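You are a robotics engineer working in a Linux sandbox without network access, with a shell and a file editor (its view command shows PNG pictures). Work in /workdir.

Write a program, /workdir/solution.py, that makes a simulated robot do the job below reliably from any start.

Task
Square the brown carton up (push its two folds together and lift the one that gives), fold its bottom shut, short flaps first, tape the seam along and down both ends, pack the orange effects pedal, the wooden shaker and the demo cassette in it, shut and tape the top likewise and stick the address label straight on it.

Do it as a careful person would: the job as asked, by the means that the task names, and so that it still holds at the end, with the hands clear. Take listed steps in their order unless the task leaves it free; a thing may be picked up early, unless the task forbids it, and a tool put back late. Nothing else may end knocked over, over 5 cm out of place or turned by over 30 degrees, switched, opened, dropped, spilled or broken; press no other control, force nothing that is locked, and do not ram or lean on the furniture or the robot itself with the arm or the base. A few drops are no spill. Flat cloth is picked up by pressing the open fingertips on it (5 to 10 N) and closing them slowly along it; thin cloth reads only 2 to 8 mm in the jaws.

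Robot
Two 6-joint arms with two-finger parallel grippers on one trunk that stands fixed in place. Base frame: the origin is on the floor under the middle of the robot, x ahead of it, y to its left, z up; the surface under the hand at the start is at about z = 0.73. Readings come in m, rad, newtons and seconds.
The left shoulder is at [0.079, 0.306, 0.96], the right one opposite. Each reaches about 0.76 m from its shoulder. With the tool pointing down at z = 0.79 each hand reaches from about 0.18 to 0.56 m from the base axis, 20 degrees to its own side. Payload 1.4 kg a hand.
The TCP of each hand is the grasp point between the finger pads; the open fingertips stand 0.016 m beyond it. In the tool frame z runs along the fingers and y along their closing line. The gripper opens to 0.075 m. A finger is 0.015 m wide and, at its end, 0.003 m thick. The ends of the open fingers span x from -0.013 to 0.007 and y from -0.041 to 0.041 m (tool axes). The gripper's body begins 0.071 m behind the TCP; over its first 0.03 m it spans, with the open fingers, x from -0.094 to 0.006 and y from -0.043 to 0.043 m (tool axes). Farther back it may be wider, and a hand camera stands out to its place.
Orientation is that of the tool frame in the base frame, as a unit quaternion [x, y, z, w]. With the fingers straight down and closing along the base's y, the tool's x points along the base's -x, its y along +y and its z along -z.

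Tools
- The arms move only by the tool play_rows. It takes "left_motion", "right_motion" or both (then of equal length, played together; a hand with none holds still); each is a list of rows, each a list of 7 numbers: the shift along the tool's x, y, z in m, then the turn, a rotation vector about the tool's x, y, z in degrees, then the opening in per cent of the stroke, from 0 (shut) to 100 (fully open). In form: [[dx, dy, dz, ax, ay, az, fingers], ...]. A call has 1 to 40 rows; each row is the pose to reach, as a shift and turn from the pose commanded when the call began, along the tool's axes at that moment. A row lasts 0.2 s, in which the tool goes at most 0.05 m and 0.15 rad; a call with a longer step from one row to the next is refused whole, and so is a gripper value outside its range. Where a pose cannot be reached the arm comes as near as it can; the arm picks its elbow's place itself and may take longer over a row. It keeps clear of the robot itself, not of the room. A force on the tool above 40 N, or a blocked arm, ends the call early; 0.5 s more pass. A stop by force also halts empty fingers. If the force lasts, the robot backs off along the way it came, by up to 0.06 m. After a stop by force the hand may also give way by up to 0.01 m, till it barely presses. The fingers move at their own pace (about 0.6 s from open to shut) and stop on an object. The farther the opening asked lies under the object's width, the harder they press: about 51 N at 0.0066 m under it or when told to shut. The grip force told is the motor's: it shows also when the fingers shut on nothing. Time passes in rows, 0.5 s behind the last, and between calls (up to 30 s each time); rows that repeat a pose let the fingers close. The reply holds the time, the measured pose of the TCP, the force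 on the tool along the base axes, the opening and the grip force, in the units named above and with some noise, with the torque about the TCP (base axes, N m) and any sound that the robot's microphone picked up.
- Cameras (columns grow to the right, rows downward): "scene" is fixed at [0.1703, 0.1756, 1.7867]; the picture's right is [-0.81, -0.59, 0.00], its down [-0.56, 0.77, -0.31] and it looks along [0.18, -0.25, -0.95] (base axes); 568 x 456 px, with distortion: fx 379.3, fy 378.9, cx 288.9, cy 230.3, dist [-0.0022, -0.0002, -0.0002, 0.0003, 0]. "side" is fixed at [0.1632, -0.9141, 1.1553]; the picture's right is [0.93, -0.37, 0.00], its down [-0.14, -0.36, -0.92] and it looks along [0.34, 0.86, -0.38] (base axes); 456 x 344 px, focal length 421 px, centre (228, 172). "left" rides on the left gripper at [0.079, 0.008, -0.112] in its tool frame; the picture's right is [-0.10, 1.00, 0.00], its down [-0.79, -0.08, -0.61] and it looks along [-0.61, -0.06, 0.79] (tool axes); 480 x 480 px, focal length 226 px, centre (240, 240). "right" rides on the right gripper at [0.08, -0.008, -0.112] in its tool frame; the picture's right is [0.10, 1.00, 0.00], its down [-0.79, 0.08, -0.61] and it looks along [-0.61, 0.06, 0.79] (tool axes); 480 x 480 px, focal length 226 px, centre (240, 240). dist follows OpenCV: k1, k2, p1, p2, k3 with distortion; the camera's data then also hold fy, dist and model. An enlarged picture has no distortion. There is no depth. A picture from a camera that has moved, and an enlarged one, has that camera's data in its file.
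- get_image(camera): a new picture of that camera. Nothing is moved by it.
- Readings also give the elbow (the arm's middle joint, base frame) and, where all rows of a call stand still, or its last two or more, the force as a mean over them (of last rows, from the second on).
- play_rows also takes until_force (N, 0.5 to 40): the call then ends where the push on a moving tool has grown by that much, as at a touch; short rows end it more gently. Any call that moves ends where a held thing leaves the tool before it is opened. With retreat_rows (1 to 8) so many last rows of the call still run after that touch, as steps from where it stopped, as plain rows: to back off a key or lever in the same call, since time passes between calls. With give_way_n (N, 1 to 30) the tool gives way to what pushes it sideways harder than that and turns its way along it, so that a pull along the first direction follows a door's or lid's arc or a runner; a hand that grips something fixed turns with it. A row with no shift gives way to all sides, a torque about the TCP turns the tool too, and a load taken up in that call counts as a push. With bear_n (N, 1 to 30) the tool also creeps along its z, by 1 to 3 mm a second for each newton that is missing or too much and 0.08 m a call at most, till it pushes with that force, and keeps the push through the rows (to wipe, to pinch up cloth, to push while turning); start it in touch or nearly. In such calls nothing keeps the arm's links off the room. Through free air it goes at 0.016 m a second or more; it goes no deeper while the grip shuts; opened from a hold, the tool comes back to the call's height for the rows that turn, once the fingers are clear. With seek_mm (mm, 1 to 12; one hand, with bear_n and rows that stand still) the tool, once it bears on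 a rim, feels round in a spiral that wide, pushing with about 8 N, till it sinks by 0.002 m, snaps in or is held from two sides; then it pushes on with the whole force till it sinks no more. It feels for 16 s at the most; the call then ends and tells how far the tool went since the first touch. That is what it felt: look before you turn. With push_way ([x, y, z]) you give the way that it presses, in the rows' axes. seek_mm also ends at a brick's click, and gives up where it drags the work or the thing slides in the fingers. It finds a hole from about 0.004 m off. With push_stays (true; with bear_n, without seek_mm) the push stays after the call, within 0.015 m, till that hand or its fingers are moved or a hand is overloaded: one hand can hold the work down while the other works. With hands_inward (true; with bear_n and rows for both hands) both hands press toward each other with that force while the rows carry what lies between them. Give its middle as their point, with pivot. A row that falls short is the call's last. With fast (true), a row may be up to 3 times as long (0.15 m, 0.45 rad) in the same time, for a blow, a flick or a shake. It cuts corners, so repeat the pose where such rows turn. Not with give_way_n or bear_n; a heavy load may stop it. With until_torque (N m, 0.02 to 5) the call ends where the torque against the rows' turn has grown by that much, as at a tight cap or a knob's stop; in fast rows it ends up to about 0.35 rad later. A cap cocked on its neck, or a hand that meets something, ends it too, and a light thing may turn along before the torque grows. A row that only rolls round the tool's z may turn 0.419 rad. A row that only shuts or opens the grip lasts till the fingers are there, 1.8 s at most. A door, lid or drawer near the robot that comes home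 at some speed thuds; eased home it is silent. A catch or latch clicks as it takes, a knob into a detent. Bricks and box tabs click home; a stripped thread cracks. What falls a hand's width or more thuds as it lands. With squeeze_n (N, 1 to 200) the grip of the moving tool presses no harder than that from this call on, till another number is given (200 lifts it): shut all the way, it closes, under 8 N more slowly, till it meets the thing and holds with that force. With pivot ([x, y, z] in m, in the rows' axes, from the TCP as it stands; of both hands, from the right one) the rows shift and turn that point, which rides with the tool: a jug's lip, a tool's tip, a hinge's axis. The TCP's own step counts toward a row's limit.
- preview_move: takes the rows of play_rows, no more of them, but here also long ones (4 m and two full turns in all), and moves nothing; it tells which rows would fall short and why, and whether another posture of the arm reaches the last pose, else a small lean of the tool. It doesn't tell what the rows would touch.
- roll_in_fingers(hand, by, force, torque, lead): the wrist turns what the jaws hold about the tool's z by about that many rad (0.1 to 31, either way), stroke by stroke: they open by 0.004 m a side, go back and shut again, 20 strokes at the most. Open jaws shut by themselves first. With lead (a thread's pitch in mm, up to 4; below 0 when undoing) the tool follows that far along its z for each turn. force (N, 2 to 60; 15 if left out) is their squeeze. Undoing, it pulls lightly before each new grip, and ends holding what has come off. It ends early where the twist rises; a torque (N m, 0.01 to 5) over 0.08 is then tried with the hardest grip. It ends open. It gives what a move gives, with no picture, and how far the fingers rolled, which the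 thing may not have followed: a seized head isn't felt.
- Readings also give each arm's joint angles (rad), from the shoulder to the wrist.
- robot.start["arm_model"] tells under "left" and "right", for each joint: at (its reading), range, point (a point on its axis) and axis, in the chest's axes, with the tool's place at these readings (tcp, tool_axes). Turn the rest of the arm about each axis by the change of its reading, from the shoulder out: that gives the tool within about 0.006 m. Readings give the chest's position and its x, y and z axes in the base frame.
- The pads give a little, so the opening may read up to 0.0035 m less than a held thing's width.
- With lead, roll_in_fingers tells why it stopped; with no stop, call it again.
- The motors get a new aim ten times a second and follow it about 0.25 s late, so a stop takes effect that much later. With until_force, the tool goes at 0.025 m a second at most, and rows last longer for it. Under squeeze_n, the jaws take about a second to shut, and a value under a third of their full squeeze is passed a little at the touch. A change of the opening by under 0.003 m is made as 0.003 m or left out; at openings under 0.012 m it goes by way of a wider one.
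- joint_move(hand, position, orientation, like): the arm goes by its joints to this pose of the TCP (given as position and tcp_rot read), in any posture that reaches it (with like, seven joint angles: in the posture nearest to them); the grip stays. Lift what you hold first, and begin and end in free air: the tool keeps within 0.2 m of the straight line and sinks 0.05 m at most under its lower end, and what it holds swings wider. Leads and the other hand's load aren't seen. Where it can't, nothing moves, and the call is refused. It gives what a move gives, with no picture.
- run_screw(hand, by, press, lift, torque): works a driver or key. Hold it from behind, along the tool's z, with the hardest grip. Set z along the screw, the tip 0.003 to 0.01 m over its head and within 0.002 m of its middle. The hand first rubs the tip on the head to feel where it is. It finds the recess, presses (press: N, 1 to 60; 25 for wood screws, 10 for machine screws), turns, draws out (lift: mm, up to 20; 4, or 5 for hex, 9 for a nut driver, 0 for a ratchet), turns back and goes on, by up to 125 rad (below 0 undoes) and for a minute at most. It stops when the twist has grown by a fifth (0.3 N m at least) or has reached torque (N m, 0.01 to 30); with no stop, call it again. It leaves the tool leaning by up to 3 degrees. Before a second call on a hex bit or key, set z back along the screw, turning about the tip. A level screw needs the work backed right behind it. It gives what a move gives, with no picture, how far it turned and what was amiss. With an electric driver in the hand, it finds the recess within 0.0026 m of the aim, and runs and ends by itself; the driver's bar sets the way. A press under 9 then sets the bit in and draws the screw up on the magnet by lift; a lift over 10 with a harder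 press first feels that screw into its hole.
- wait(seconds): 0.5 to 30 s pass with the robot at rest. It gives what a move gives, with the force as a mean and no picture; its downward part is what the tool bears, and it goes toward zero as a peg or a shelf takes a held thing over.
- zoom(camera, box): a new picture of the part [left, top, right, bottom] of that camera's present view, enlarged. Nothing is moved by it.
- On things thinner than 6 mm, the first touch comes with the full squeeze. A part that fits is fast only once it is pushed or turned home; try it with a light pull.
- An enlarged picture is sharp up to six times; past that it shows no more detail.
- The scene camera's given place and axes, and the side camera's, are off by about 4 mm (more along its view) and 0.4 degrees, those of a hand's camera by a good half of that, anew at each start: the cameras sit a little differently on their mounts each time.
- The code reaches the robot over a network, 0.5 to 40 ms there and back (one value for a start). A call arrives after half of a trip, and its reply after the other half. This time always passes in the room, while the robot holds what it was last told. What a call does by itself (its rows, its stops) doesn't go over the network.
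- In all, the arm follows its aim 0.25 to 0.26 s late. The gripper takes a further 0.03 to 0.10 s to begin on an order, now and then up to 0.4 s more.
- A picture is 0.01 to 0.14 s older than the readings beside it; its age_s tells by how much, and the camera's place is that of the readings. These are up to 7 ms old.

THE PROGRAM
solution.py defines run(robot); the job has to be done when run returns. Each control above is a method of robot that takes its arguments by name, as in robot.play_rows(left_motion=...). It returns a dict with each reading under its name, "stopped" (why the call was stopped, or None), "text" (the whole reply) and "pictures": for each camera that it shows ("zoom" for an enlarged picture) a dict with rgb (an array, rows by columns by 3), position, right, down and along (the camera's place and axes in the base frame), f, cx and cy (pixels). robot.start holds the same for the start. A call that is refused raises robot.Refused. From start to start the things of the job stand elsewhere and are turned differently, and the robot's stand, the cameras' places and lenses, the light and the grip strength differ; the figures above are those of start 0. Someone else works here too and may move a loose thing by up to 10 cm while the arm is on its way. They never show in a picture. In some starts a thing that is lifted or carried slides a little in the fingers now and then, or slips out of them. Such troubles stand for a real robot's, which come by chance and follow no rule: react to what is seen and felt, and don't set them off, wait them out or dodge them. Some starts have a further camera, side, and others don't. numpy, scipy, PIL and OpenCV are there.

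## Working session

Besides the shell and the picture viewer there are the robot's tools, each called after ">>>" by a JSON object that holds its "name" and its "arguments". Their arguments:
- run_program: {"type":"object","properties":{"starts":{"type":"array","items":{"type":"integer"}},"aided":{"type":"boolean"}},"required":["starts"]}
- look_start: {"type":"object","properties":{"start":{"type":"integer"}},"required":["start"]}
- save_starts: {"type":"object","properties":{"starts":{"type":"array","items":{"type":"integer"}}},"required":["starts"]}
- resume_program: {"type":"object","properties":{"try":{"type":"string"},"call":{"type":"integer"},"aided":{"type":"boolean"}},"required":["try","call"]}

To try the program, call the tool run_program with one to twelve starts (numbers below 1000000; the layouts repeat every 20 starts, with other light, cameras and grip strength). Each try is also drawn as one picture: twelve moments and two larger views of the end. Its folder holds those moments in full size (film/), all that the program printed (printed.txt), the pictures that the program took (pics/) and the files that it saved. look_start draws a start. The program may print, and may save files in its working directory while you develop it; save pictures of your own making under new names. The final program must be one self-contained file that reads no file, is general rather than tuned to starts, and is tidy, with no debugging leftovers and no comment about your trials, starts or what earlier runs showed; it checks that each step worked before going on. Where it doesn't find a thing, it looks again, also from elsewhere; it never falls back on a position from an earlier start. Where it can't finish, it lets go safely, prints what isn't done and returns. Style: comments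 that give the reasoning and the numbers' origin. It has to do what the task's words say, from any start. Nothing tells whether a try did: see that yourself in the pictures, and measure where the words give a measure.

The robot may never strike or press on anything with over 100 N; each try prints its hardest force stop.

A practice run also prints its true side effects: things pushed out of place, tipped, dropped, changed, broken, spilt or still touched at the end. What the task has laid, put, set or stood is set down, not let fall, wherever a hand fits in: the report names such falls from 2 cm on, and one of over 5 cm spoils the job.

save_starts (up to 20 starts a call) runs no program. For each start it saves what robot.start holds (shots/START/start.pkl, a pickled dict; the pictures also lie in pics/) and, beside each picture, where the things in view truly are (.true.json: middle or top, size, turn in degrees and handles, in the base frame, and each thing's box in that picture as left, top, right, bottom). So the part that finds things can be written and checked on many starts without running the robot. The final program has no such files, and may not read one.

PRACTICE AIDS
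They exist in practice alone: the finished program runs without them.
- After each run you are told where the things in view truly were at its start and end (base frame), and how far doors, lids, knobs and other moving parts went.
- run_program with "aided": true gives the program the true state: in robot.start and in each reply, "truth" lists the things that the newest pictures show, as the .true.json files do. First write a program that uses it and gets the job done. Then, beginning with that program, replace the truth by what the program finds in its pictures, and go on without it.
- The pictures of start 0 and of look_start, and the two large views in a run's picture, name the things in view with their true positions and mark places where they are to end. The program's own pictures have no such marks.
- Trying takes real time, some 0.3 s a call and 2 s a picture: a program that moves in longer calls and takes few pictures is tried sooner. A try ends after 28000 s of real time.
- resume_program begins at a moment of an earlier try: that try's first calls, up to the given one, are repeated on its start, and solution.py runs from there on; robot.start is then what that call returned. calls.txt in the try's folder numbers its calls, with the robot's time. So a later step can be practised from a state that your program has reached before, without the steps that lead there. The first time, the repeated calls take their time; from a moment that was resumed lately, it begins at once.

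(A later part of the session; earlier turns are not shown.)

```bash
cd /workdir; cat src/j_handle.py src/o_pack.py src/p_label.py
```

```text
from h_survey import *

LOOSE = ("effects pedal", "shaker", "cassette", "tape gun")
GUN_WEIGHT, GUN_MIDDLE = 4.3, vec(0.025, 0, 0.029)  # N, as the arm feels it; where that acts in the gun's frame

# The things go across the carton, where the short flaps don't sweep: the low ones on the bottom flaps and the cassette
# upright between them. For each: its place along the carton, the floor's height there, the grasp's depth.
STOWAGE = {"effects pedal": (0.046, 0.0073, 0.016), "shaker": (-0.028, 0.0073, 0.019), "cassette": (0.011, 0.0033, 0.0243)}
# The deepest the fingertips get: the camera's bracket is then 6 mm over the near flap, the gripper 9 mm from the far one.
STOW_TIP, STOW_LEAN = vec(0, -0.04, 0.049), 5.0


def comfort(ease):
    """The worth of an ease: it falls steeply under a quarter (5 degrees to a joint's stop, or 8 mm of room)."""
    return np.minimum(4 * ease, 0.8 + 0.8 * ease)


def gun_grasp(camera=1, lean=15.0):
    """On the handle near the roll, deep enough for the pads to bear the gun's moment; camera 1 is toward the roller."""
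    along = xyz(sin(lean), 0, -cos(lean))
    return Pose(vec(-0.055, -0.017, 0.029) + 0.006 * along, aim(along, xyz(camera, 0, 0)))


def pinches(thing, along, bite, lean, side, across):
    """Grasps from above across a thing's width: the tool in its frame once held and when coming to it, and the liking.

    A lean along the thing leaves the pads flat on it. With a lean across it, which reaches farther, the one pad meets
    the upper edge and the other fingertip the face below; shutting then tips the thing.
    """
    width, height = 2 * thing.blocks[0].half[1], thing.hulls[0][:, 2].max()
    slant, way = np.abs(across), np.sign(across)
    lowest = height - 0.004 - 0.012 * sin(slant)  # under the top, for the lower fingertip when still open
    bite = np.minimum(bite, lowest * cos(slant) - width * sin(slant))
    held = tipped(xyz(along, 0, height - bite), aim(xyz(side * sin(lean), 0, -cos(lean)), xyz(side, 0, 0)))
    edge, gap = xyz(0, way * width / 2, height), (width + bite * sin(slant)) / cos(slant)
    coming = Pose(edge, turn(vec(1, 0, 0), across)) * Pose(xyz(0, -way * (gap - width) / 2, 0) - edge) * held
    keep = (bite > 0.008) & (gap < 0.05)
    return held[keep], coming[keep], -slant[keep] / 40


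def grasps(thing):
    """The ways to take a thing in order to lay it elsewhere, in the form that `pinches` gives."""
    if thing.name == "tape gun":
        camera, lean = grid((-1, 1), (30, 15, 0, -15, -30))
        tools = gun_grasp(camera, lean)
        return tools, tools, -np.abs(lean - 15) / 100
    held, coming, liking = pinches(thing, 0.0, 0.025, *grid((0, -15, 15, -30, 30, -45, 45), (-1, 1), np.arange(-40, 41, 10)))
    # The jaws may also come askew: shutting turns a light thing into line.
    k, askew = grid(np.arange(len(liking)), (0, -30, 30))
    return held[k], Pose(R=turn(UP, askew)) * coming[k], liking[k] - np.abs(askew) / 40


def uses(thing):
    """The grasps in which the right hand can work with the gun or pack a thing."""
    if thing.name == "tape gun":
        # Only with its camera toward the roller can the wrist follow the gun round the carton.
        tools = Pose.stack([gun_grasp()])
        return tools, tools, vec(0)
    _, floor, bite = STOWAGE[thing.name]
    length, height = 2 * thing.blocks[0].half[0], thing.hulls[0][:, 2].max()
    # The hand can't reach the carton's floor. So a low thing is held by one end, at a slant that lets the other touch it.
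    lean = STOW_LEAN - np.arcsin(np.clip((STOW_TIP[2] + bite - height - floor) / (length - 0.019), 0, 1)) / DEG
    side, across = grid((-1, 1), np.arange(-30, 31, 10) if thing.name == "cassette" else [0])
    return pinches(thing, side * (length / 2 - 0.019), bite, lean, side, across)


class Handler(Surveyor):
    """Touching, taking and putting down."""

    def __init__(self, robot):
        super().__init__(robot)
        self.held = {}  # hand: (thing, the tool in the thing's frame)
        self.zone, self.site = [], []  # the room that the work on the carton will need, and the carton standing there
        self.checked = None  # a thing that has just been seen to lie where it did
        self.least_ease = 0.0  # that a plan must have; the models of arms and things are a few millimetres too large

    def travel(self, hand, goal, obstacles, speed=0.24):
        """Rows count from the robot's last command. Where a stop has left that unsure, the hand's place tells it."""
        command = self.bearing_load(hand, self.pose(hand)) if hand in self.held else self.pose(hand)
        far, angle = command.gap(self.cmd[hand])
        if far > 0.012 or angle > 0.09:
            log("resync", hand, round(far, 3), round(angle, 2))  #D
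            self.cmd[hand] = command
        super().travel(hand, goal, obstacles, speed)

    def reach(self, hand, goal, opening):
        """Take an empty hand to a pose. Its jaws open only there, where the room for that is known."""
        if opening < self.grip[hand]:
            self.move({hand: [opening]}, squeeze_n=200)
        self.travel(hand, goal, self.obstacles())
        if opening > self.grip[hand]:
            self.move({hand: [opening]}, squeeze_n=200)

    def arm_at(self, hand, poses, opening=None):
        """The balls that an arm fills at one or more poses."""
        return arm_balls(self.arm[hand], self.arm[hand].solve(poses)[0], self.carried(hand, opening)).reshape(-1, 4)

    def make_way(self, hand, poses):
        """Park the other hand if it is near the room that this one needs at these poses."""
        other, room = HANDS[hand == "left"], Cloud("work", self.arm_at(hand, poses, 0.075))
        if clearance(self.arm_at(other, self.pose(other)), [room]) < 0.06:
            self.park(other, self.obstacles() + [room])

    def pressing(self, hand, pose, force, most=LAG):
        """The command for fingertips that are at `pose` and exert `force`, or as much of it as keeps the lag allowed."""
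        arm, tip = self.arm[hand], pose(0, 0, TIP)
        lag = np.linalg.norm(arm.pushing(pose, (force, tip)).p - pose.p, axis=-1, keepdims=True)
        return arm.pushing(pose, (force * most / np.maximum(lag, most), tip))

    def tip(self, hand):
        return self.pose(hand)(0, 0, TIP)

    def settle(self, hand, pose, command=None):
        """Go to a pose in free air, and take out the 2 to 4 mm that the joints' friction leaves."""
        self.glide({hand: command or pose}, speed=0.08, hold=1)
        for _ in range(2):
            miss = pose.p - self.pose(hand).p
            if np.linalg.norm(miss) < 0.0015:
                break
            self.glide({hand: self.cmd[hand].moved(np.clip(miss, -0.008, 0.008))}, hold=1)

    def land(self, hand, pose):
        """Set the fingertips down on what should lie at `pose`; returns how much higher it does."""
        for depth in (0.012, 0.02, 0.028):  # the arm gives about 2 mm to a newton
            self.move({hand: pose.moved(-depth * UP)}, speed=0.06)
            if self.force(hand)[2] > 3:
                break
        return (self.tip(hand) - pose(0, 0, TIP))[2]

    def fixed(self):
        return self.obstacles(self.carton, *(self.things[name] for name in LOOSE))[1:]

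    def rate(self, stations, far):
        """The ease of each of several plans; a station is (hand, its pose in each plan, opening, what it works on)."""
        return np.min([np.minimum(self.ease(hand, poses, far, [BENCH_TOP] + near, opening), 1.0)
                       for hand, poses, opening, near in stations], 0)

    def styles_for(self, stations, count, liking):
        """For each of `count` plans, the style that suits one hand best; stations(plans, styles) gives its poses."""
        plan, style = grid(np.arange(count), np.arange(len(liking)))
        own = stations(plan, style)
        ease = self.rate(own, self.fixed())
        roomy = self.rate(own, self.obstacles(self.carton)[1:]) > np.minimum(0.3, ease - 0.01)
        return (comfort(ease) + liking[style] + 0.8 * roomy).reshape(count, -1).argmax(1)

    def judge(self, stations, swept=None, which=slice(None)):
        """The worth of each of several plans: its ease, less 0.8 for each loose thing that would have to give way.

        `swept` holds sets of balls that the carton or the gun goes through: one for each plan, or `which` tells the plans' sets.
        """
        def scores(far):
            ease = self.rate(stations, far)
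            return ease if swept is None else np.minimum(ease, clearance(swept, far + self.trunk)[which] / 0.03)

        alone = scores(self.fixed())
        each = np.array([alone] + [scores(thing.solid()) for thing in self.on_bench() if thing.name in LOOSE])
        blocking = each < np.minimum(0.3, alone)
        ease = np.where(blocking, 1, each).min(0)
        return comfort(ease) - 0.8 * blocking.sum(0), ease

    def room_for(self, stations, k, swept=None, which=slice(None)):
        """All that plan k goes through, as an obstacle."""
        balls = [self.arm_at(hand, poses[k], opening) for hand, poses, opening, _ in stations]
        return Cloud("work", np.vstack(balls + ([] if swept is None else [swept[np.arange(len(swept))[which][k]]])))

    def arrange(self, stations, liking, *swept):
        """Choose one of the plans for some work on the carton, and put aside the loose things that are in its way."""
        worth, ease = self.judge(stations, *swept)
        k = int((worth + liking).argmax())
        log("arrange", k, round(ease[k], 2), round(worth[k], 2), [round(float(self.rate([(h, p[k], w, n)], self.fixed())), 2) for h, p, w, n in stations])  #D
        if ease[k] < self.least_ease:
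            raise Cramped("there is no room for the hands")
        keep_off = [self.room_for(stations, k, *swept)] + self.zone
        for thing in (self.things[name] for name in reversed(LOOSE)):  # the gun first: it needs the most room
            if thing.frame is not None and clearance(np.vstack([block.balls(0.004) for block in thing.solid()]), keep_off) < 0.005:
                self.put_aside(thing, keep_off)
        return k

    def can_take(self, hand, thing, poses, obstacles=None):
        """The ease of coming to a thing at these poses, or of leaving it."""
        stations = [(hand, pose, self.opening_for(thing), []) for pose in (poses, poses * Pose(-0.06 * UP))]
        return self.rate(stations, (obstacles or self.obstacles(thing))[1:])

    def ways_to_take(self, hand, thing, choices=None, *but):
        """(score, tool in the thing's frame, tool in the base frame) of the grasps that this hand has room for."""
        tools, coming, liking = choices or grasps(thing)
        poses = thing.frame * coming
        ease = self.can_take(hand, thing, poses, self.obstacles(thing, *but))
        scores = np.minimum(3 * ease, 0.8 + ease) + liking
        return [(scores[k], tools[k], poses[k]) for k in np.argsort(-scores) if ease[k] > 0.08]

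    @staticmethod
    def opening_for(thing):
        return 0.054 if thing.name == "tape gun" else 0.068

    def confirm(self, hand, thing):
        """See with a hand's camera whether a thing still lies where it did; if not, it is looked for anew.

        That camera may be off by a centimetre, or see too little: once the scene camera has overruled it, it isn't asked.
        """
        if self.checked is thing:
            self.checked = None
            return True
        before, others = thing.frame, [hull for other in self.on_bench(thing) for hull in other.shape()]
        place, match = thing.fit([self.look(hand)], place_of(before), others, (0.008, 0.008, 5))
        far, angle = before.gap(flat_pose(*place))
        log("confirm", thing.name, round(match, 2), np.round((place - place_of(before)) * (1000, 1000, 1), 1))  #D
        if match > 0.5 and far < 0.012 and angle < 6 * DEG:
            return True
        if thing is self.carton:
            self.track()
        else:
            self.find(thing)
        self.checked = thing if before.gap(thing.frame)[0] < 0.004 else None
        return False

    def take(self, hand, thing, tool, pose):
        """Grasp a thing at `pose` and lift it a little. False if it has been moved or wasn't caught."""
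        above = pose * Pose(-0.06 * UP)
        self.make_way(hand, Pose.stack([pose, above]))
        self.reach(hand, above, self.opening_for(thing))
        self.settle(hand, above)
        if not self.confirm(hand, thing):
            return False
        self.move({hand: self.cmd[hand] * Pose(0.06 * UP)}, speed=0.08, hold=1)
        self.move({hand: [0.0]}, hold=4, squeeze_n=200)
        self.held[hand] = (thing, tool)
        self.load[hand] = placed(np.vstack([block.balls(min(block.half.min(), 0.016)) for block in thing.blocks]), tool.inv())
        self.last_seen, thing.frame = thing.frame, None
        self.move({hand: self.bearing_load(hand, pose.moved(0.03 * UP))}, speed=0.06, hold=1)
        self.check_hold(hand)
        log(now(self), "taken", thing.name, hand, self.width(hand), np.round(thing.blocks and self.last_seen.inv().R @ pose.R[:, 2], 2))  #D
        return True

    def bearing_load(self, hand, pose, *loads):
        """The command for a hand that holds something; only the gun is heavy enough to bend the arm."""
        thing, tool = self.held[hand]
        weight = GUN_WEIGHT if thing.name == "tape gun" else 0.5
        return self.arm[hand].pushing(pose, (weight * UP, (pose * tool.inv())(GUN_MIDDLE)), *loads)

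    def check_hold(self, hand):
        if self.width(hand) < 0.01:
            raise Slipped(f"the {self.held[hand][0].name} is not in the hand")

    def let_go(self, hand, frame):
        thing, _ = self.held.pop(hand)
        thing.frame, self.load[hand] = frame, np.zeros((0, 4))

    def put(self, hand, frame):
        """Set what a hand holds down on the bench."""
        thing, tool = self.held[hand]
        pose = frame * tool
        self.make_way(hand, pose)
        self.travel(hand, self.bearing_load(hand, pose.moved(0.035 * UP)), self.obstacles(), speed=0.15)
        self.check_hold(hand)
        self.settle(hand, pose.moved(0.012 * UP), self.bearing_load(hand, pose.moved(0.012 * UP)))
        self.move({hand: pose.moved(-0.004 * UP)}, speed=0.04, hold=1)
        self.move({hand: [self.opening_for(thing)]}, hold=3)
        self.let_go(hand, frame)
        self.glide({hand: pose * Pose(-0.06 * UP)}, speed=0.1)

    def free_places(self, thing, keep_off):
        """Frames, on a 2 cm grid, where a thing lies well on the bench and has room around it."""
        frames = flat_pose(*grid(np.arange(0.2, 0.7, 0.02), np.arange(-0.66, 0.32, 0.02), np.arange(-90, 91, 15)))
        middle = frames(thing.blocks[-1 if len(thing.blocks) == 1 else 1].frame.p)
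        frames = frames[(self.ground.depth(middle) > 0.06) & (self.ground.depth(frames(np.vstack(thing.hulls))).min(-1) > 0)]
        return frames[self.has_room(thing, frames, keep_off)]

    def has_room(self, thing, frames, keep_off=()):
        shell = np.vstack([balls for block in thing.blocks for balls in (block.balls(0.025), sized(block.corners(), 0.0))])
        balls = placed(shell, frames)
        free = clearance(balls, self.obstacles(thing)[1:] + self.trunk) > 0.008
        free[free] = clearance(balls[free], keep_off) > 0.014
        return free

    def shift(self, thing, frames, liking, hands=HANDS):
        """Move a thing to one of these frames, as one hand can do best; again if it slips or is moved."""
        for _ in range(4):
            plans = []
            for hand in hands:
                for score, tool, pose in self.ways_to_take(hand, thing)[:8]:
                    reach = np.flatnonzero(self.arm[hand].solve(frames * tool)[1] > 0.1)
                    reach = reach[np.argsort(-liking[reach])[:150]]
                    if len(reach):
                        total = np.minimum(3 * self.can_take(hand, thing, frames[reach] * tool), 1.2) + liking[reach]
                        plans.append((score + total.max(), hand, tool, pose, frames[reach[total.argmax()]]))
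            if not plans:
                raise Failed(f"the {thing.name} can't be moved")
            score, hand, tool, pose, frame = max(plans, key=lambda plan: plan[0])
            log("shift", thing.name, hand, round(score, 2), place_of(thing.frame), place_of(frame))  #D
            try:
                if not self.take(hand, thing, tool, pose):
                    continue
                self.put(hand, frame)
            except Slipped:
                self.lost(hand)
                continue
            self.park(hand, self.obstacles(), np.vstack(thing.shape()))
            return self.find(thing)
        raise Failed(f"the {thing.name} could not be moved")

    def fetch(self, thing, choices):
        """Take a thing in the right hand by one of these grasps; where it lies ill for that, it is first laid elsewhere."""
        for _ in range(5):
            ways = self.ways_to_take("right", thing, choices)
            if not ways:
                frames = self.free_places(thing, self.zone if thing.name == "tape gun" else [])
                ease = self.handiness(thing, frames, choices)
                self.shift(thing, frames[ease > 0.3], (ease + self.nearness(thing, frames))[ease > 0.3])
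                continue
            try:
                if self.take("right", thing, *ways[0][1:]):
                    return
            except Slipped:
                self.lost("right")
        raise Failed(f"the {thing.name} could not be taken")

    def handiness(self, thing, frames, choices):
        """For each frame: the ease with which the right hand could take a thing there by an upright one of these grasps."""
        tools, _, liking = choices
        best = np.full(len(frames.p), -1.0)
        for k in np.flatnonzero(liking == 0):
            reach = np.flatnonzero(self.arm["right"].solve(frames * tools[k])[1] > 0.1)
            if len(reach):
                best[reach] = np.maximum(best[reach], self.can_take("right", thing, frames[reach] * tools[k], self.obstacles(thing) + self.site))
        return best

    def lost(self, hand):
        """After a slip: free the hand and find the thing again."""
        thing, tool = self.held[hand]
        below = place_of(self.pose(hand) * tool.inv())
        self.let_go(hand, flat_pose(*below))
        self.glide({hand: [0.075, self.pose(hand).moved(0.04 * UP)]}, speed=0.1)
        self.find(thing)

    def put_aside(self, thing, keep_off):
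        """Lay a thing out of the way: nearby, and best where it can be taken for its use."""
        frames = self.free_places(thing, keep_off)
        self.shift(thing, frames, self.nearness(thing, frames) + np.clip(3 * self.handiness(thing, frames, uses(thing)), 0, 1.5))

    @staticmethod
    def nearness(thing, frames):
        return -3 * np.linalg.norm(frames.p - thing.frame.p, axis=1)
from n_turn import *


def stowing(frame, along, height, lean):
    """The right hand in or over the open carton, with its camera over the near flap."""
    return frame * by_tip(xyz(along, STOW_TIP[1] + 0.0005 * (STOW_LEAN - lean), height), xyz(0, -sin(lean), -cos(lean)), vec(0, -1, 0))


class Packer(Turner):
    """Packs the three things."""

    def pack(self, thing):
        for _ in range(3):
            self.uncover(thing)
            self.fetch(thing, uses(thing))
            try:
                return self.stow(thing)
            except Slipped:
                self.lost("right")
        raise Failed(f"the {thing.name} keeps slipping out of the hand")

    def uncover(self, thing):
        """Slide the carton aside if it keeps both hands from a thing, to where the right one can still pack it."""
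        carton, ways = self.carton, [("right", uses(thing), 1.0)] + [(hand, grasps(thing), 0.0) for hand in HANDS]
        if any(score > 0 for hand, choices, _ in ways for score, *_ in self.ways_to_take(hand, thing, choices)):
            return
        frames = flat_pose(*grid(np.arange(0.28, 0.5, 0.02), np.arange(-0.46, 0.05, 0.03), np.arange(-110, -35, 10)))
        frames = frames[self.ground.depth(frames(self.footprint().corners()[::2] * 0.8)).min(-1) > 0]
        frames = frames[clearance(placed(carton.blocks[0].balls(0.025), frames), self.obstacles(carton)[1:] + self.trunk) > 0.01]
        stations = [("right", stowing(frames, STOWAGE[thing.name][0], height, lean), 0.03, []) for height, lean in ((STOW_TIP[2], STOW_LEAN), (0.26, -30))]
        packable, best = self.rate(stations, self.obstacles(carton, thing)[1:]), -9.0
        for hand, choices, bonus in ways:
            for score, _, pose in self.ways_to_take(hand, thing, choices, carton)[:8]:
                balls = self.arm_at(hand, Pose.stack([pose, pose * Pose(-0.06 * UP)]), self.opening_for(thing))
                gap = clearance(placed(balls, frames.inv()), carton.blocks)
                best = np.maximum(best, np.minimum(score, gap / 0.02 - 0.3) + bonus * (gap > 0.015))
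        worth = best + comfort(np.minimum(packable, 0.5)) + self.nearness(carton, frames) - carton.frame.gap(frames)[1] / 2
        order = np.argsort(-worth)[:24]
        log("uncover", np.round(worth[order[0]], 2), np.round(best[order[0]], 2), np.round(packable[order[0]], 2))  #D
        self.zone, self.site = [], []
        self.drag(frames[order], worth[order])

    def stow(self, thing):
        """Lower what the right hand holds into the carton."""
        for _ in range(3):
            way = self.hold_over(thing)
            if self.confirm("right", self.carton):
                break
        # The arm's errors are taken out while the thing still hangs free; once it touches, it would drag the carton along.
        for pose in way[1:]:
            error = np.clip(self.cmd["right"].p - self.pose("right").p, -0.012, 0.012)
            self.glide({"right": pose.moved(error)}, speed=0.07, hold=1)
        for _ in range(2):
            high = self.tip("right")[2] - BENCH - STOW_TIP[2]
            if high > 0.001:
                self.move({"right": self.cmd["right"].moved(-min(high, 0.008) * UP)}, speed=0.04, hold=1)
        self.check_hold("right")
        log("release", np.round(1000 * self.carton.frame.inv()(self.tip("right"))), self.force("right"), self.width("right"))  #D
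        self.move({"right": [self.width("right") + 0.009]}, hold=3)
        self.let_go("right", None)
        self.glide({"right": way[::-1]}, speed=0.1)

    def hold_over(self, thing):
        """Bring a thing over its place in the carton; returns the tool's way down from there."""
        carton, along = self.carton, STOWAGE[thing.name][0]
        # High up the wrist can't hold the tool upright, so it leans away from the robot there.
        leans = np.arange(-5, -41, -5)
        hanging = placed(self.load["right"], stowing(Pose(), 0, 0, leans))
        heights = carton.blocks[0].half[2] * 2 + 0.015 - (hanging[..., 2] - hanging[..., 3]).min(-1)
        ease = self.ease("right", stowing(carton.frame, along, heights, leans), self.obstacles(carton))
        k = int((np.minimum(ease, 0.6) + leans / 200).argmax())
        way = [stowing(carton.frame, along, height, np.interp(height, (0.1, heights[k]), (STOW_LEAN, leans[k])))
               for height in np.linspace(heights[k], STOW_TIP[2] + 0.008, 6)]
        log("stow", thing.name, leans[k], round(heights[k], 3), np.round(ease[k], 2), np.round(self.arm["right"].solve(Pose.stack(way))[1], 2))  #D
        self.make_way("right", Pose.stack(way))
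        self.travel("right", self.bearing_load("right", way[0]), self.obstacles(), speed=0.15)
        self.check_hold("right")
        return way
from o_pack import *

LABEL = vec(0.057, 0.038, 0.075)  # half its length and width, and its height on the feeder
LABEL_BITE = 0.014  # of the 23 mm that stand out
LABEL_PLACE = vec(0, -0.03, 0)  # on the carton's top: on the near flap, as the sheet shows it, 10 mm from the edge


def label_hold(tip, lean, camera):
    """The tool, pointing along the label's x, with one finger over its end and one under it."""
    return by_tip(tip, xyz(sin(lean), 0, -cos(lean)), xyz(0, camera, 0))


class Labeller(Packer):
    """Sticks the label on."""

    def label(self):
        carton = self.carton
        if "white" not in carton.colours:
            camera = self.take_label()
            self.track()
            frame = carton.frame * Pose(LABEL_PLACE + carton.top() * UP)
            self.lay_label(frame, camera)
            carton.reshape(colours=carton.colours + ("white",))
            self.press_label(frame)
        self.track()
        if not self.labelled():
            raise Failed("the label is not straight on the carton")

    def take_label(self):
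        """Pinch the end that stands out of the feeder with the left hand and draw the label off; returns the camera's side."""
        label = self.things["label"]
        lean, camera = grid(np.arange(50, 81, 5), (-1, 1))
        for _ in range(4):
            poses, back = label.frame * label_hold(vec(LABEL_BITE - LABEL[0], 0, LABEL[2]), lean, camera), -label.frame.R[:, 0]
            shifts = (0.05 * back, 0 * UP, 0.03 * back + 0.08 * UP)
            k = self.arrange([("left", poses.moved(shift), 0.036, self.carton.solid()) for shift in shifts], lean / 100)
            log("label", lean[k], camera[k])  #D
            self.reach("left", poses[k].moved(shifts[0]), 0.036)
            self.settle("left", poses[k].moved(shifts[0]))
            if not self.confirm("left", label):
                continue
            self.settle("left", poses[k])
            self.move({"left": [0.0]}, hold=4, squeeze_n=200)
            self.move({"left": [poses[k].moved(0.01 * back + 0.03 * UP), poses[k].moved(shifts[2])]}, speed=0.04, hold=1)
            peek(self, "label up", label.middle() + 0.04 * UP, 0.1)  #D
            if self.on_feeder():
                continue
            self.load["left"] = span((-0.038, 0.038), (-0.02, 0.02), (TIP, TIP + 0.1)).balls(0.02)
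            return camera[k]
        raise Failed("the label could not be taken")

    def on_feeder(self):
        """Paper is too thin for the jaws to tell; the left hand's camera sees whether the label is still where it lay."""
        label, picture = self.things["label"], self.look("left")
        white = label.evidence(picture, ())[silhouette(picture.view, label.shape()) > 0] > 0
        log("label left", white.mean(), white.size); save("label_hangs", picture.view.rgb)  #D
        return white.sum() > white.size / 2

    def lay_label(self, frame, camera):
        """Touch down with the far end, which hangs at 45 degrees, and lay the label back from there."""
        free = 0.98 * (2 * LABEL[0] - LABEL_BITE)  # it bends a little

        def holding_at(slope, rise=0.0):
            # Leaning more than this, the gripper's body would meet the carton.
            return frame * label_hold(xyz(LABEL[0] - 0.005 - free * cos(slope), 0, free * sin(slope) + rise), 58, camera)

        self.travel("left", holding_at(45, 0.04), self.obstacles(), 0.15)
        self.settle("left", holding_at(45, 0.015))
        peek(self, "label over", frame.p, 0.12)  #D
        offset = self.cmd["left"].p - holding_at(45, 0.015).p
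        self.move({"left": [holding_at(slope).moved(offset) for slope in (40, 30, 20, 10, 4)]}, speed=0.03, hold=1)
        self.load["left"] = np.zeros((0, 4))

    def press_label(self, frame):
        """Pin the label with the right hand while the left one, whose finger the glue holds, draws out; then press it all over."""
        poses = tipped(frame(0.015, 0, 0), orientations(40))
        apart = clearance(self.guard("right", poses), [Cloud("left arm", self.guard("left", self.cmd["left"]))])
        stations = [("right", poses.moved(frame.R @ shift), 0.0, []) for shift in ((0, 0, 0.05), (0.035, 0, 0), (-0.065, 0, 0))]
        pose = poses[int((self.judge(stations)[0] + np.minimum(apart / 0.02, 2) - poses.R[:, 2, 2]).argmax())]
        self.reach("right", pose.moved(0.05 * UP), 0.0)
        self.move({"right": [pose, self.pressing("right", pose, -6 * UP)]}, speed=0.06, hold=2)
        peek(self, f"label pinned {self.force('right')}", frame.p, 0.12)  #D
        drawn = self.cmd["left"].moved(frame.R @ (-0.04, 0, 0.004))
        self.move({"left": [0.008] * 5 + [drawn, drawn.moved(frame.R @ (-0.03, 0, 0.05))]}, speed=0.04)
        self.lift_off("right")
        self.park("left", self.obstacles(), np.vstack(self.carton.shape()))
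        # Rubbing would drag the light carton along, so it is dabbed.
        for x, y in zip(*grid(np.linspace(0.046, -0.046, 5), (-0.02, 0.02))):
            spot = pose.moved(frame.R @ (x - 0.015, y, 0))
            self.move({"right": [spot.moved(0.012 * UP), spot, self.pressing("right", spot, -7 * UP)]}, speed=0.08, hold=2)
            self.move({"right": spot.moved(0.012 * UP)}, speed=0.1)
        self.lift_off("right")

    def labelled(self):
        """Whether the scene camera sees the label wholly on the carton's top, and within 5 degrees of square to it."""
        carton = self.carton
        sheet = Thing("label", ("white",), [span((-LABEL[0], LABEL[0]), (-LABEL[1], LABEL[1]), carton.top() + vec(0, 0.001)).corners()], [])
        place, match = sheet.fit([self.look("scene", np.vstack(carton.shape()))], place_of(carton.frame * Pose(LABEL_PLACE)))
        on_top = carton.frame.inv() * flat_pose(*place)
        log("labelled", round(match, 2), np.round(place_of(on_top) * (1000, 1000, 1), 1))  #D
        return match > 0.7 and abs(place_of(on_top)[2]) < 5 and (np.abs(on_top(sheet.hulls[0]))[:, :2] < vec(LONG, SHORT) + CARD).all()
```

```bash
cd /workdir; cat src/l_fold.py; grep -n "MARK\|TROUBLE" runs/097_start9/log.txt; awk '/MARK shaker/{f=1} f' runs/097_start9/log.txt | cut -c1-170 | head -40
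```

```text
from k_open import *

# How far each flap is folded. A short one that springs back to under 82 degrees wedges the long ones, so the left one is
# tucked right in. The things in the carton leave the right one no room for that: it is held down instead.
FOLDS = (165, 133, 91, 91)
# The stages of a fold: the flap's angle, the tool's lean, how far from the hinge the fingertip is, and the push in N.
# The creases give at 0.27 and 0.39 N m, as measured with the arm; the pushes are a little above what that takes.
SHORT_FOLD = ((0, 55, 0.051, 5), (12, 55, 0.051, 10), (25, 55, 0.051, 9.5), (40, 55, 0.051, 7), (55, 55, 0.051, 5.5),
              (72, 42, 0.048, 5.5), (87, 22, 0.048, 5.5), (100, 3, 0.048, 5.5))
LONG_FOLD = ((0, 55, 0.053, 7), (12, 55, 0.053, 13.5), (25, 55, 0.053, 11.5), (40, 52, 0.055, 8), (55, 45, 0.057, 7),
             (68, 28, 0.06, 8), (80, 12, 0.06, 7), (91, 0, 0.06, 9))


def sprung(angle):
    """Where a flap springs back to from this angle, as measured on pictures."""
    return np.clip(0.59 * (angle - 8), 0, 90)


def stretch(camera, forward):
    """A finger is a wedge of 42 degrees. Leaning along a flap's edge, it is crossed by that so many times farther back."""
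    return np.maximum(cos(42) / cos(np.minimum(42 + camera * forward, 85)), 1 / cos(forward))


def ploughing(flap, side, camera, forward, along):
    """The stages (angle, tool, opening, downward push, where that acts) of folding a flap with one hand.

    A sideways push would slide the light carton away. So the hand comes from over the carton, and the slope of a finger
    ploughs the flap's edge inward with a force that points mostly down; later the fingertip presses on its face.
    A short flap has to go far past the level: there the other finger backs the wall, and the jaws squeeze the two.
    """
    upright = turn(flap.out, forward) @ aim(-UP, np.multiply.outer(camera, flap.along))
    shift, wide, stages = np.multiply.outer(along, flap.along), 0.07 * (side < 2), []

    def add(angle, tip, lean, opening, push, at):
        tool = tipped(tip + shift + flap.normal(lean) * opening / 2, turn(flap.along, -lean) @ upright)
        stages.append((angle, tool, opening, push, at + shift))

    for angle, lean, radius, push in SHORT_FOLD if wide else LONG_FOLD:
        if angle < 60:
            # Farther back the finger thickens fast, which adds to its slope.
            back = np.minimum((FLAP - radius) * stretch(camera, forward), 0.035)
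            thick, overlap = np.interp(back, (0.012, 0.024, 0.052), (0.005, 0.007, 0.02)), back / stretch(camera, forward)
            at, lean = flap.point(angle, FLAP, CARD / 2), lean - np.interp(thick, (0.007, 0.012), (0, 8))
            tip = at - overlap[..., None] * flap.direction(lean) + thick[..., None] * flap.normal(lean)
        else:
            tip = at = flap.point(angle, radius, 0.003)
        add(angle, tip, lean, wide, push, at)
    for angle in np.arange(117, FOLDS[side] + 1, 16):
        at = flap.point(angle, np.interp(angle, (100, 165), (0.048, 0.038)), CARD / 2)
        opening = (flap.hinge - at) @ flap.out + np.interp(angle, (100, 135), (0.022, 0.002))
        add(angle, at, 0, opening, 1 + 6.3 * sin(angle), at)
    return stages


class Folder(Opener):
    """Folds the flaps of the standing carton."""

    def close(self):
        """Fold the four flaps in, the short ones first."""
        for side in (1, 0, 2, 3)[self.carton.folded:]:
            for _ in range(4):
                if side == 1 and self.carton.shear < 84.5 and not self.carton.sealed:
                    self.true_up()
                done = self.fold(side)
                self.track()
                if done and self.carton.flaps[side] > sprung(FOLDS[side]) - 9:
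                    self.carton.folded += 1
                    break
            else:
                raise Failed("a flap does not fold")

    def plan_fold(self, side):
        """The hand that has the more room to fold a flap, its stages, and the room that these take."""
        carton = self.carton
        if side < 2:
            styles = grid((-1, 1), np.arange(-30, 31, 10), (-0.04, -0.025, -0.01, 0.01, 0.025, 0.04))
            others = carton.parts([k for k in range(4, 8) if k != 4 + side])
        else:
            styles = grid((-1, 1), np.arange(-60, 61, 10), np.arange(-0.08, 0.081 if side == 3 else -0.03, 0.02))
            others = carton.parts([9 - side]) + [carton.body()]
        styles = np.array(styles)[:, stretch(*styles[:2]) < 2.1]
        stages, plans = ploughing(carton.flap(side), side, *styles), []
        for h in HANDS[:1] if side == 2 else HANDS:
            stations = [(h, stages[i][1], stages[i][2], others) for i in (0, 3, 4, 5, 7, -1)]
            liking = 0.25 * np.minimum(self.arm[h].strength(stages[1][1]) - stages[1][3] - 0.5, 0)
            liking -= 3 * np.abs(styles[2]) + 0.5 * stretch(*styles[:2])
            plans.append(((self.judge(stations)[0] + liking).max(), h, stations, liking))
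        _, hand, stations, liking = max(plans)
        k = self.arrange(stations, liking)
        log("fold", side, hand, styles[:, k])  #D
        return hand, ploughing(carton.flap(side), side, *styles[:, k]), self.room_for(stations, k)

    def fold(self, side):
        """Fold one flap in, from wherever it stands. False if it doesn't come along."""
        carton, flap = self.carton, self.carton.flap(side)
        hand, stages, room = self.plan_fold(side)
        if side == 2:
            self.hold_short(Cloud("left arm", np.vstack([self.guard(hand, self.pressing(hand, tool, -push * UP))
                                                         for _, tool, _, push, _ in stages])), room)
        else:
            self.make_way(hand, Pose.stack([stage[1] for stage in stages]))
        first = max(k for k, stage in enumerate(stages) if stage[0] <= carton.flaps[side])
        self.reach(hand, stages[first][1].moved(0.04 * UP + 0.01 * flap.out), stages[0][2])
        self.move({hand: stages[first][1]}, speed=0.08)
        reached = first
        while reached < len(stages) and self.plough(hand, flap, *stages[reached]):
            reached += 1
        done = reached == len(stages) and (side > 1 or self.tuck(hand, flap, FOLDS[side]))
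        if done:
            for _, tool, self.grip[hand], _, _ in stages[-2:6:-1] if side < 2 else stages[6:4:-1]:
                self.move({hand: tool}, speed=0.06)
        rise = 0.1 * UP if side < 2 or not done else flap.point(45, 0.055, 0.03) - flap.point(68, 0.06)
        self.move({hand: [self.pose(hand), self.pose(hand).moved(rise)]}, speed=0.08)
        if side == 2:
            self.move({"right": self.cmd["right"].moved(0.09 * UP)}, speed=0.1)
        carton.flaps[side] = max(carton.flaps[side], sprung(stages[reached - (1 if done else 2)][0]) * (reached > 1))
        carton.reshape()
        return done

    def plough(self, hand, flap, angle, tool, opening, push, at):
        """One stage of a fold. False if the flap doesn't come along, or the finger has slipped off it.

        The carton slides under a sideways push of 0.3 of its load. A hand that lags adds to that push, so it is
        made to catch up by a greater load.
        """
        self.grip[hand], slant = opening, np.interp(angle, (0, 12, 25, 55, 68, 90), (0.05, 0.19, 0.14, 0.11, 0.18, 0))
        for push in np.minimum(push + vec(0, 2, 4), self.arm[hand].strength(tool)):
            stopped = self.move({hand: self.arm[hand].pushing(tool, (-push * (UP + slant * flap.out), at))},
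                                speed=0.08, spin=25, hold=1)
            behind, high = (self.pose(hand).p - tool.p) @ np.column_stack([flap.out, UP])
            log(now(self), f" push {angle} {push:.0f} {1000 * behind:.0f} {1000 * high:.0f} w {1000 * self.width(hand):.0f}/{1000 * opening:.0f}", np.round(self.force(hand) @ self.carton.frame.R), carton_truth(self))  #D
            if stopped and "blocked" in stopped:
                return False
            if not 0 < angle < 95 or high + min(behind, 0.01) < 0.005:
                break
        return -0.03 < high < (0.011 if angle < 100 else 0.025)

    def tuck(self, hand, flap, angle):
        """Squeeze a short flap on to this angle. The pad's friction on the wall keeps the hand higher than was asked."""
        depth = (flap.hinge - self.tip(hand))[2]
        opening = depth * np.tan((180 - angle) * DEG) + 0.001
        for _ in range(2):
            self.move({hand: [opening]}, hold=2)
        log(now(self), f" tuck {depth:.4f} w {1000 * self.width(hand):.1f}/{1000 * opening:.1f}", np.round(self.force(hand) @ self.carton.frame.R), np.round(1000 * (flap.hinge - self.tip(hand))[2]), carton_truth(self))  #D
        return depth > 0.012 and self.width(hand) < opening + 0.003

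    def hold_short(self, *keep_off):
        """Hold the right short flap down with the right hand, near the far wall, where the near flap doesn't come."""
        carton, flap = self.carton, self.carton.flap(1)
        flaps = [panel for angle in (0, 30, 60, 90) for panel in carton.parts([6], flaps=np.full(4, angle))] + carton.parts([7])
        poses = tipped(flap.point(93, 0.042, CARD / 2) + 0.038 * flap.along, orientations(40))
        k = self.arrange([("right", pose, 0.0, flaps + [carton.body()]) for pose in (poses, poses.moved(0.09 * UP))],
                         np.minimum(clearance(self.guard("right", poses), keep_off) / 0.01, 2) - poses.R[:, 2, 2])
        self.make_way("right", poses[k])
        self.reach("right", poses[k].moved(0.09 * UP), 0.0)
        self.settle("right", poses[k].moved(0.025 * UP))
        self.move({"right": self.pressing("right", poses[k], -2 * UP)}, speed=0.05, hold=1)
        peek(self, f"short held {np.round(1000 * (self.pose('right').p - poses[k].p) @ carton.frame.R)} {poses[k].R[:, 2] @ carton.frame.R}")  #D

    def flap_grasps(self, side, along=0.0):
        """The tool, in the carton's frame, pinching a flap's edge in several ways; and the liking for each."""
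        flap, angle = self.carton.flap(side, Pose()), self.carton.flaps[side]
        camera, forward = grid((-1, 1), np.arange(-60, 61, 15))
        axes = turn(flap.along, -angle) @ turn(flap.out, forward) @ aim(-UP, np.outer(camera, flap.along))
        return tipped(flap.point(angle, FLAP - 0.02) + along * flap.along, axes), -np.abs(forward) / 200

    def pinch(self, hand, pose):
        self.reach(hand, pose * Pose(-0.05 * UP), 0.024)
        self.settle(hand, pose)
        self.move({hand: [0.0]}, hold=3, squeeze_n=200)

    def unpinch(self, hand):
        self.move({hand: [0.024] * 3 + [self.cmd[hand] * Pose(-0.05 * UP)]}, speed=0.08)

    def true_up(self):
        """Square the standing tube: moving it may have skewed it, and then the short flaps would catch on the long ones.

        The left hand holds the near wall by its flap, and the right one pushes the far wall along. From anywhere past
        the square the corners spring back to about 87 degrees.
        """
        carton = self.carton
        frame, u = carton.frame, carton.frame.R[:, 0]
        tools, liking = self.flap_grasps(2, -0.06)
        grasp, axes = frame * tools, frame.R @ orientations(60)
        corner = vec(LONG + CARD / 2, 0, carton.depth() + 0.02) - SHORT * heading(carton.shear)

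        def pusher(style, angle, gap=0.0):
            return tipped(frame(corner + 0.125 * heading(angle)) + gap * u, axes[style])

        def stations(style):
            right_wall = carton.parts([1, 5])
            return [("right", pusher(style, carton.shear, gap), 0.0, right_wall) for gap in (0.03, 0)] + [("right", pusher(style, 105), 0.0, [])]

        style = self.styles_for(lambda _, i: stations(i), 1, -0.8 * axes[..., 2] @ u)
        k = self.arrange([("left", pose, 0.024, []) for pose in (grasp * Pose(-0.05 * UP), grasp)] + stations(style.repeat(len(liking))), liking)
        self.reach("right", pusher(style[0], carton.shear, 0.03), 0.0)
        self.pinch("left", grasp[k])
        self.move({"right": [pusher(style[0], carton.shear), self.pressing("right", pusher(style[0], 105), -3 * u)],
                   "left": [grasp[k], self.pressing("left", grasp[k], 3 * u)]}, speed=0.05, hold=2)
        peek(self, f"trued {np.round(axes[style[0]][:, 2] @ frame.R, 2)} {np.round(self.force('left') @ frame.R, 1)} {np.round(self.force('right') @ frame.R, 1)}")  #D
        self.move({"right": [pusher(style[0], 85), pusher(style[0], carton.shear, 0.03)], "left": grasp[k]}, speed=0.05)
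        self.unpinch("left")
        carton.frame = frame.moved(SHORT * (cos(87) - cos(carton.shear)) * u)
        carton.reshape(shear=87.0)
        self.track()

    def drag(self, goals, liking):
        """Pinch a long flap and slide the standing carton to one of these frames."""
        carton = self.carton
        (near, fancy), (far, _) = self.flap_grasps(2), self.flap_grasps(3)
        goal, style = grid(np.arange(len(goals.p)), np.arange(2 * len(fancy)))
        tools = Pose.stack([*near, *far])[style]
        start, end, back = carton.frame * tools, goals[goal] * tools, Pose(-0.05 * UP)
        ways = [Pose.stack([carton.frame.toward(frame, share) for frame in goals]) for share in (0.25, 0.5, 0.75, 1)]
        swept = np.concatenate([placed(carton.blocks[0].balls(0.02), way) for way in ways[1::2]], 1)
        k = self.arrange([("right", pose, 0.024, []) for pose in (start * back, start, end, end * back)],
                         liking[goal] + np.tile(fancy, 2)[style], swept, goal)
        log("drag", place_of(carton.frame), place_of(goals[goal[k]]), style[k])  #D
        self.make_way("right", Pose.stack([start[k], end[k]]))
        self.pinch("right", start[k])
        self.move({"right": [way[goal[k]] * tools[k] for way in ways]}, speed=0.06, spin=20, hold=2)
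        self.unpinch("right")
        carton.frame = goals[goal[k]]
        self.track()
2:MARK survey call 65 t=91 real 695
34:MARK square call 104 t=182 real 108
41:MARK stand call 119 t=229 real 45
113:MARK close1 call 221 t=416 real 166
159:MARK seal1 call 312 t=612 real 208
175:MARK turn call 335 t=685 real 71
185:MARK pedal call 372 t=755 real 58
191:MARK shaker call 392 t=790 real 28
201:TROUBLE ile "/workdir/src/o_pack.py", line 15, in pack
220:TROUBLE t(thing, frames[ease > 0.3], (ease + self.nearness(thing, frames))[ease > 0.3])
238:TROUBLE t(thing, frames[ease > 0.3], (ease + self.nearness(thing, frames))[ease > 0.3])
256:TROUBLE t(thing, frames[ease > 0.3], (ease + self.nearness(thing, frames))[ease > 0.3])
MARK shaker call 392 t=790 real 28
shift cassette right 1.86 [ 0.5647 -0.2606 93.0181] [ 0.56 -0.34 75.  ]
confirm cassette 0.62 [26.9 -2.9  0.2]
shift cassette right 2.7 [ 0.5793 -0.2728 87.6287] [ 0.56 -0.34 75.  ]
confirm cassette 0.33 [ 20.1   3.3 -12. ]
shift cassette right 2.75 [ 0.5821 -0.2729 92.1033] [ 0.56 -0.36 75.  ]
resync right 0.016 0.04
resync right 0.085 0.3
[529 t=960]   !! ["right hand out of reach, approached as far as the arm can: row 31 (row 31: the arm would meet the robot's body; short by 0.037 m and 0.105 rad)"]
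resync right 0.078 0.24
TROUBLE ile "/workdir/src/o_pack.py", line 15, in pack
    self.fetch(thing, uses(thing))
    ~~~~~~~~~~^^^^^^^^^^^^^^^^^^^^
  File "/workdir/src/j_handle.py", line 309, in fetch
    self.shift(thing, frames[ease > 0.3], (ease + self.nearness(thing, frames))[ease > 0.3])
    ~~~~~~~~~~^^^^^^^^^^^^^^^^^^^^^^^^^^^^^^^^^^^^^^^^^^^^^^^^^^^^^^^^^^^^^^^^^^^^^^^^^^^^^^
  File "/workdir/src/j_handle.py", line 296, in shift
    self.lost(hand)
    ~~~~~~~~~^^^^^^
  File "/workdir/src/j_handle.py", line 334, in lost
    self.find(thing)
    ~~~~~~~~~^^^^^^^
  File "/workdir/src/h_survey.py", line 91, in find
    raise Failed(f"the {thing.name} is not to be seen")
a_base.Failed: the cassette is not to be seen

[557 t=1024] track 0.97 [  0.422  -0.211 -66.219] 92 [0. 0. 0. 0.] | true th=-819  [0.492, -0.181, 0.782] -66 90 err [-1.  3.  1.] -0.2
shift cassette right 1.55 [ 0.5981 -0.2707 91.9013] [ 0.56 -0.36 75.  ]
confirm cassette 0.31 [ 10.1   5.8 -10. ]
TROUBLE t(thing, frames[ease > 0.3], (ease + self.nearness(thing, frames))[ease > 0.3])
    ~~~~~~~~~~^^^^^^^^^^^^^^^^^^^^^^^^^^^^^^^^^^^^^^^^^^^^^^^^^^^^^^^^^^^^^^^^^^^^^^^^^^^^^^
  File "/workdir/src/j_handle.py", line 292, in shift
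    if not self.take(hand, thing, tool, pose):
           ~~~~~~~~~^^^^^^^^^^^^^^^^^^^^^^^^^
  File "/workdir/src/j_handle.py", line 223, in take
    if not self.confirm(hand, thing):
           ~~~~~~~~~~~~^^^^^^^^^^^^^
  File "/workdir/src/j_handle.py", line 213, in confirm
    self.find(thing)
    ~~~~~~~~~^^^^^^^
```

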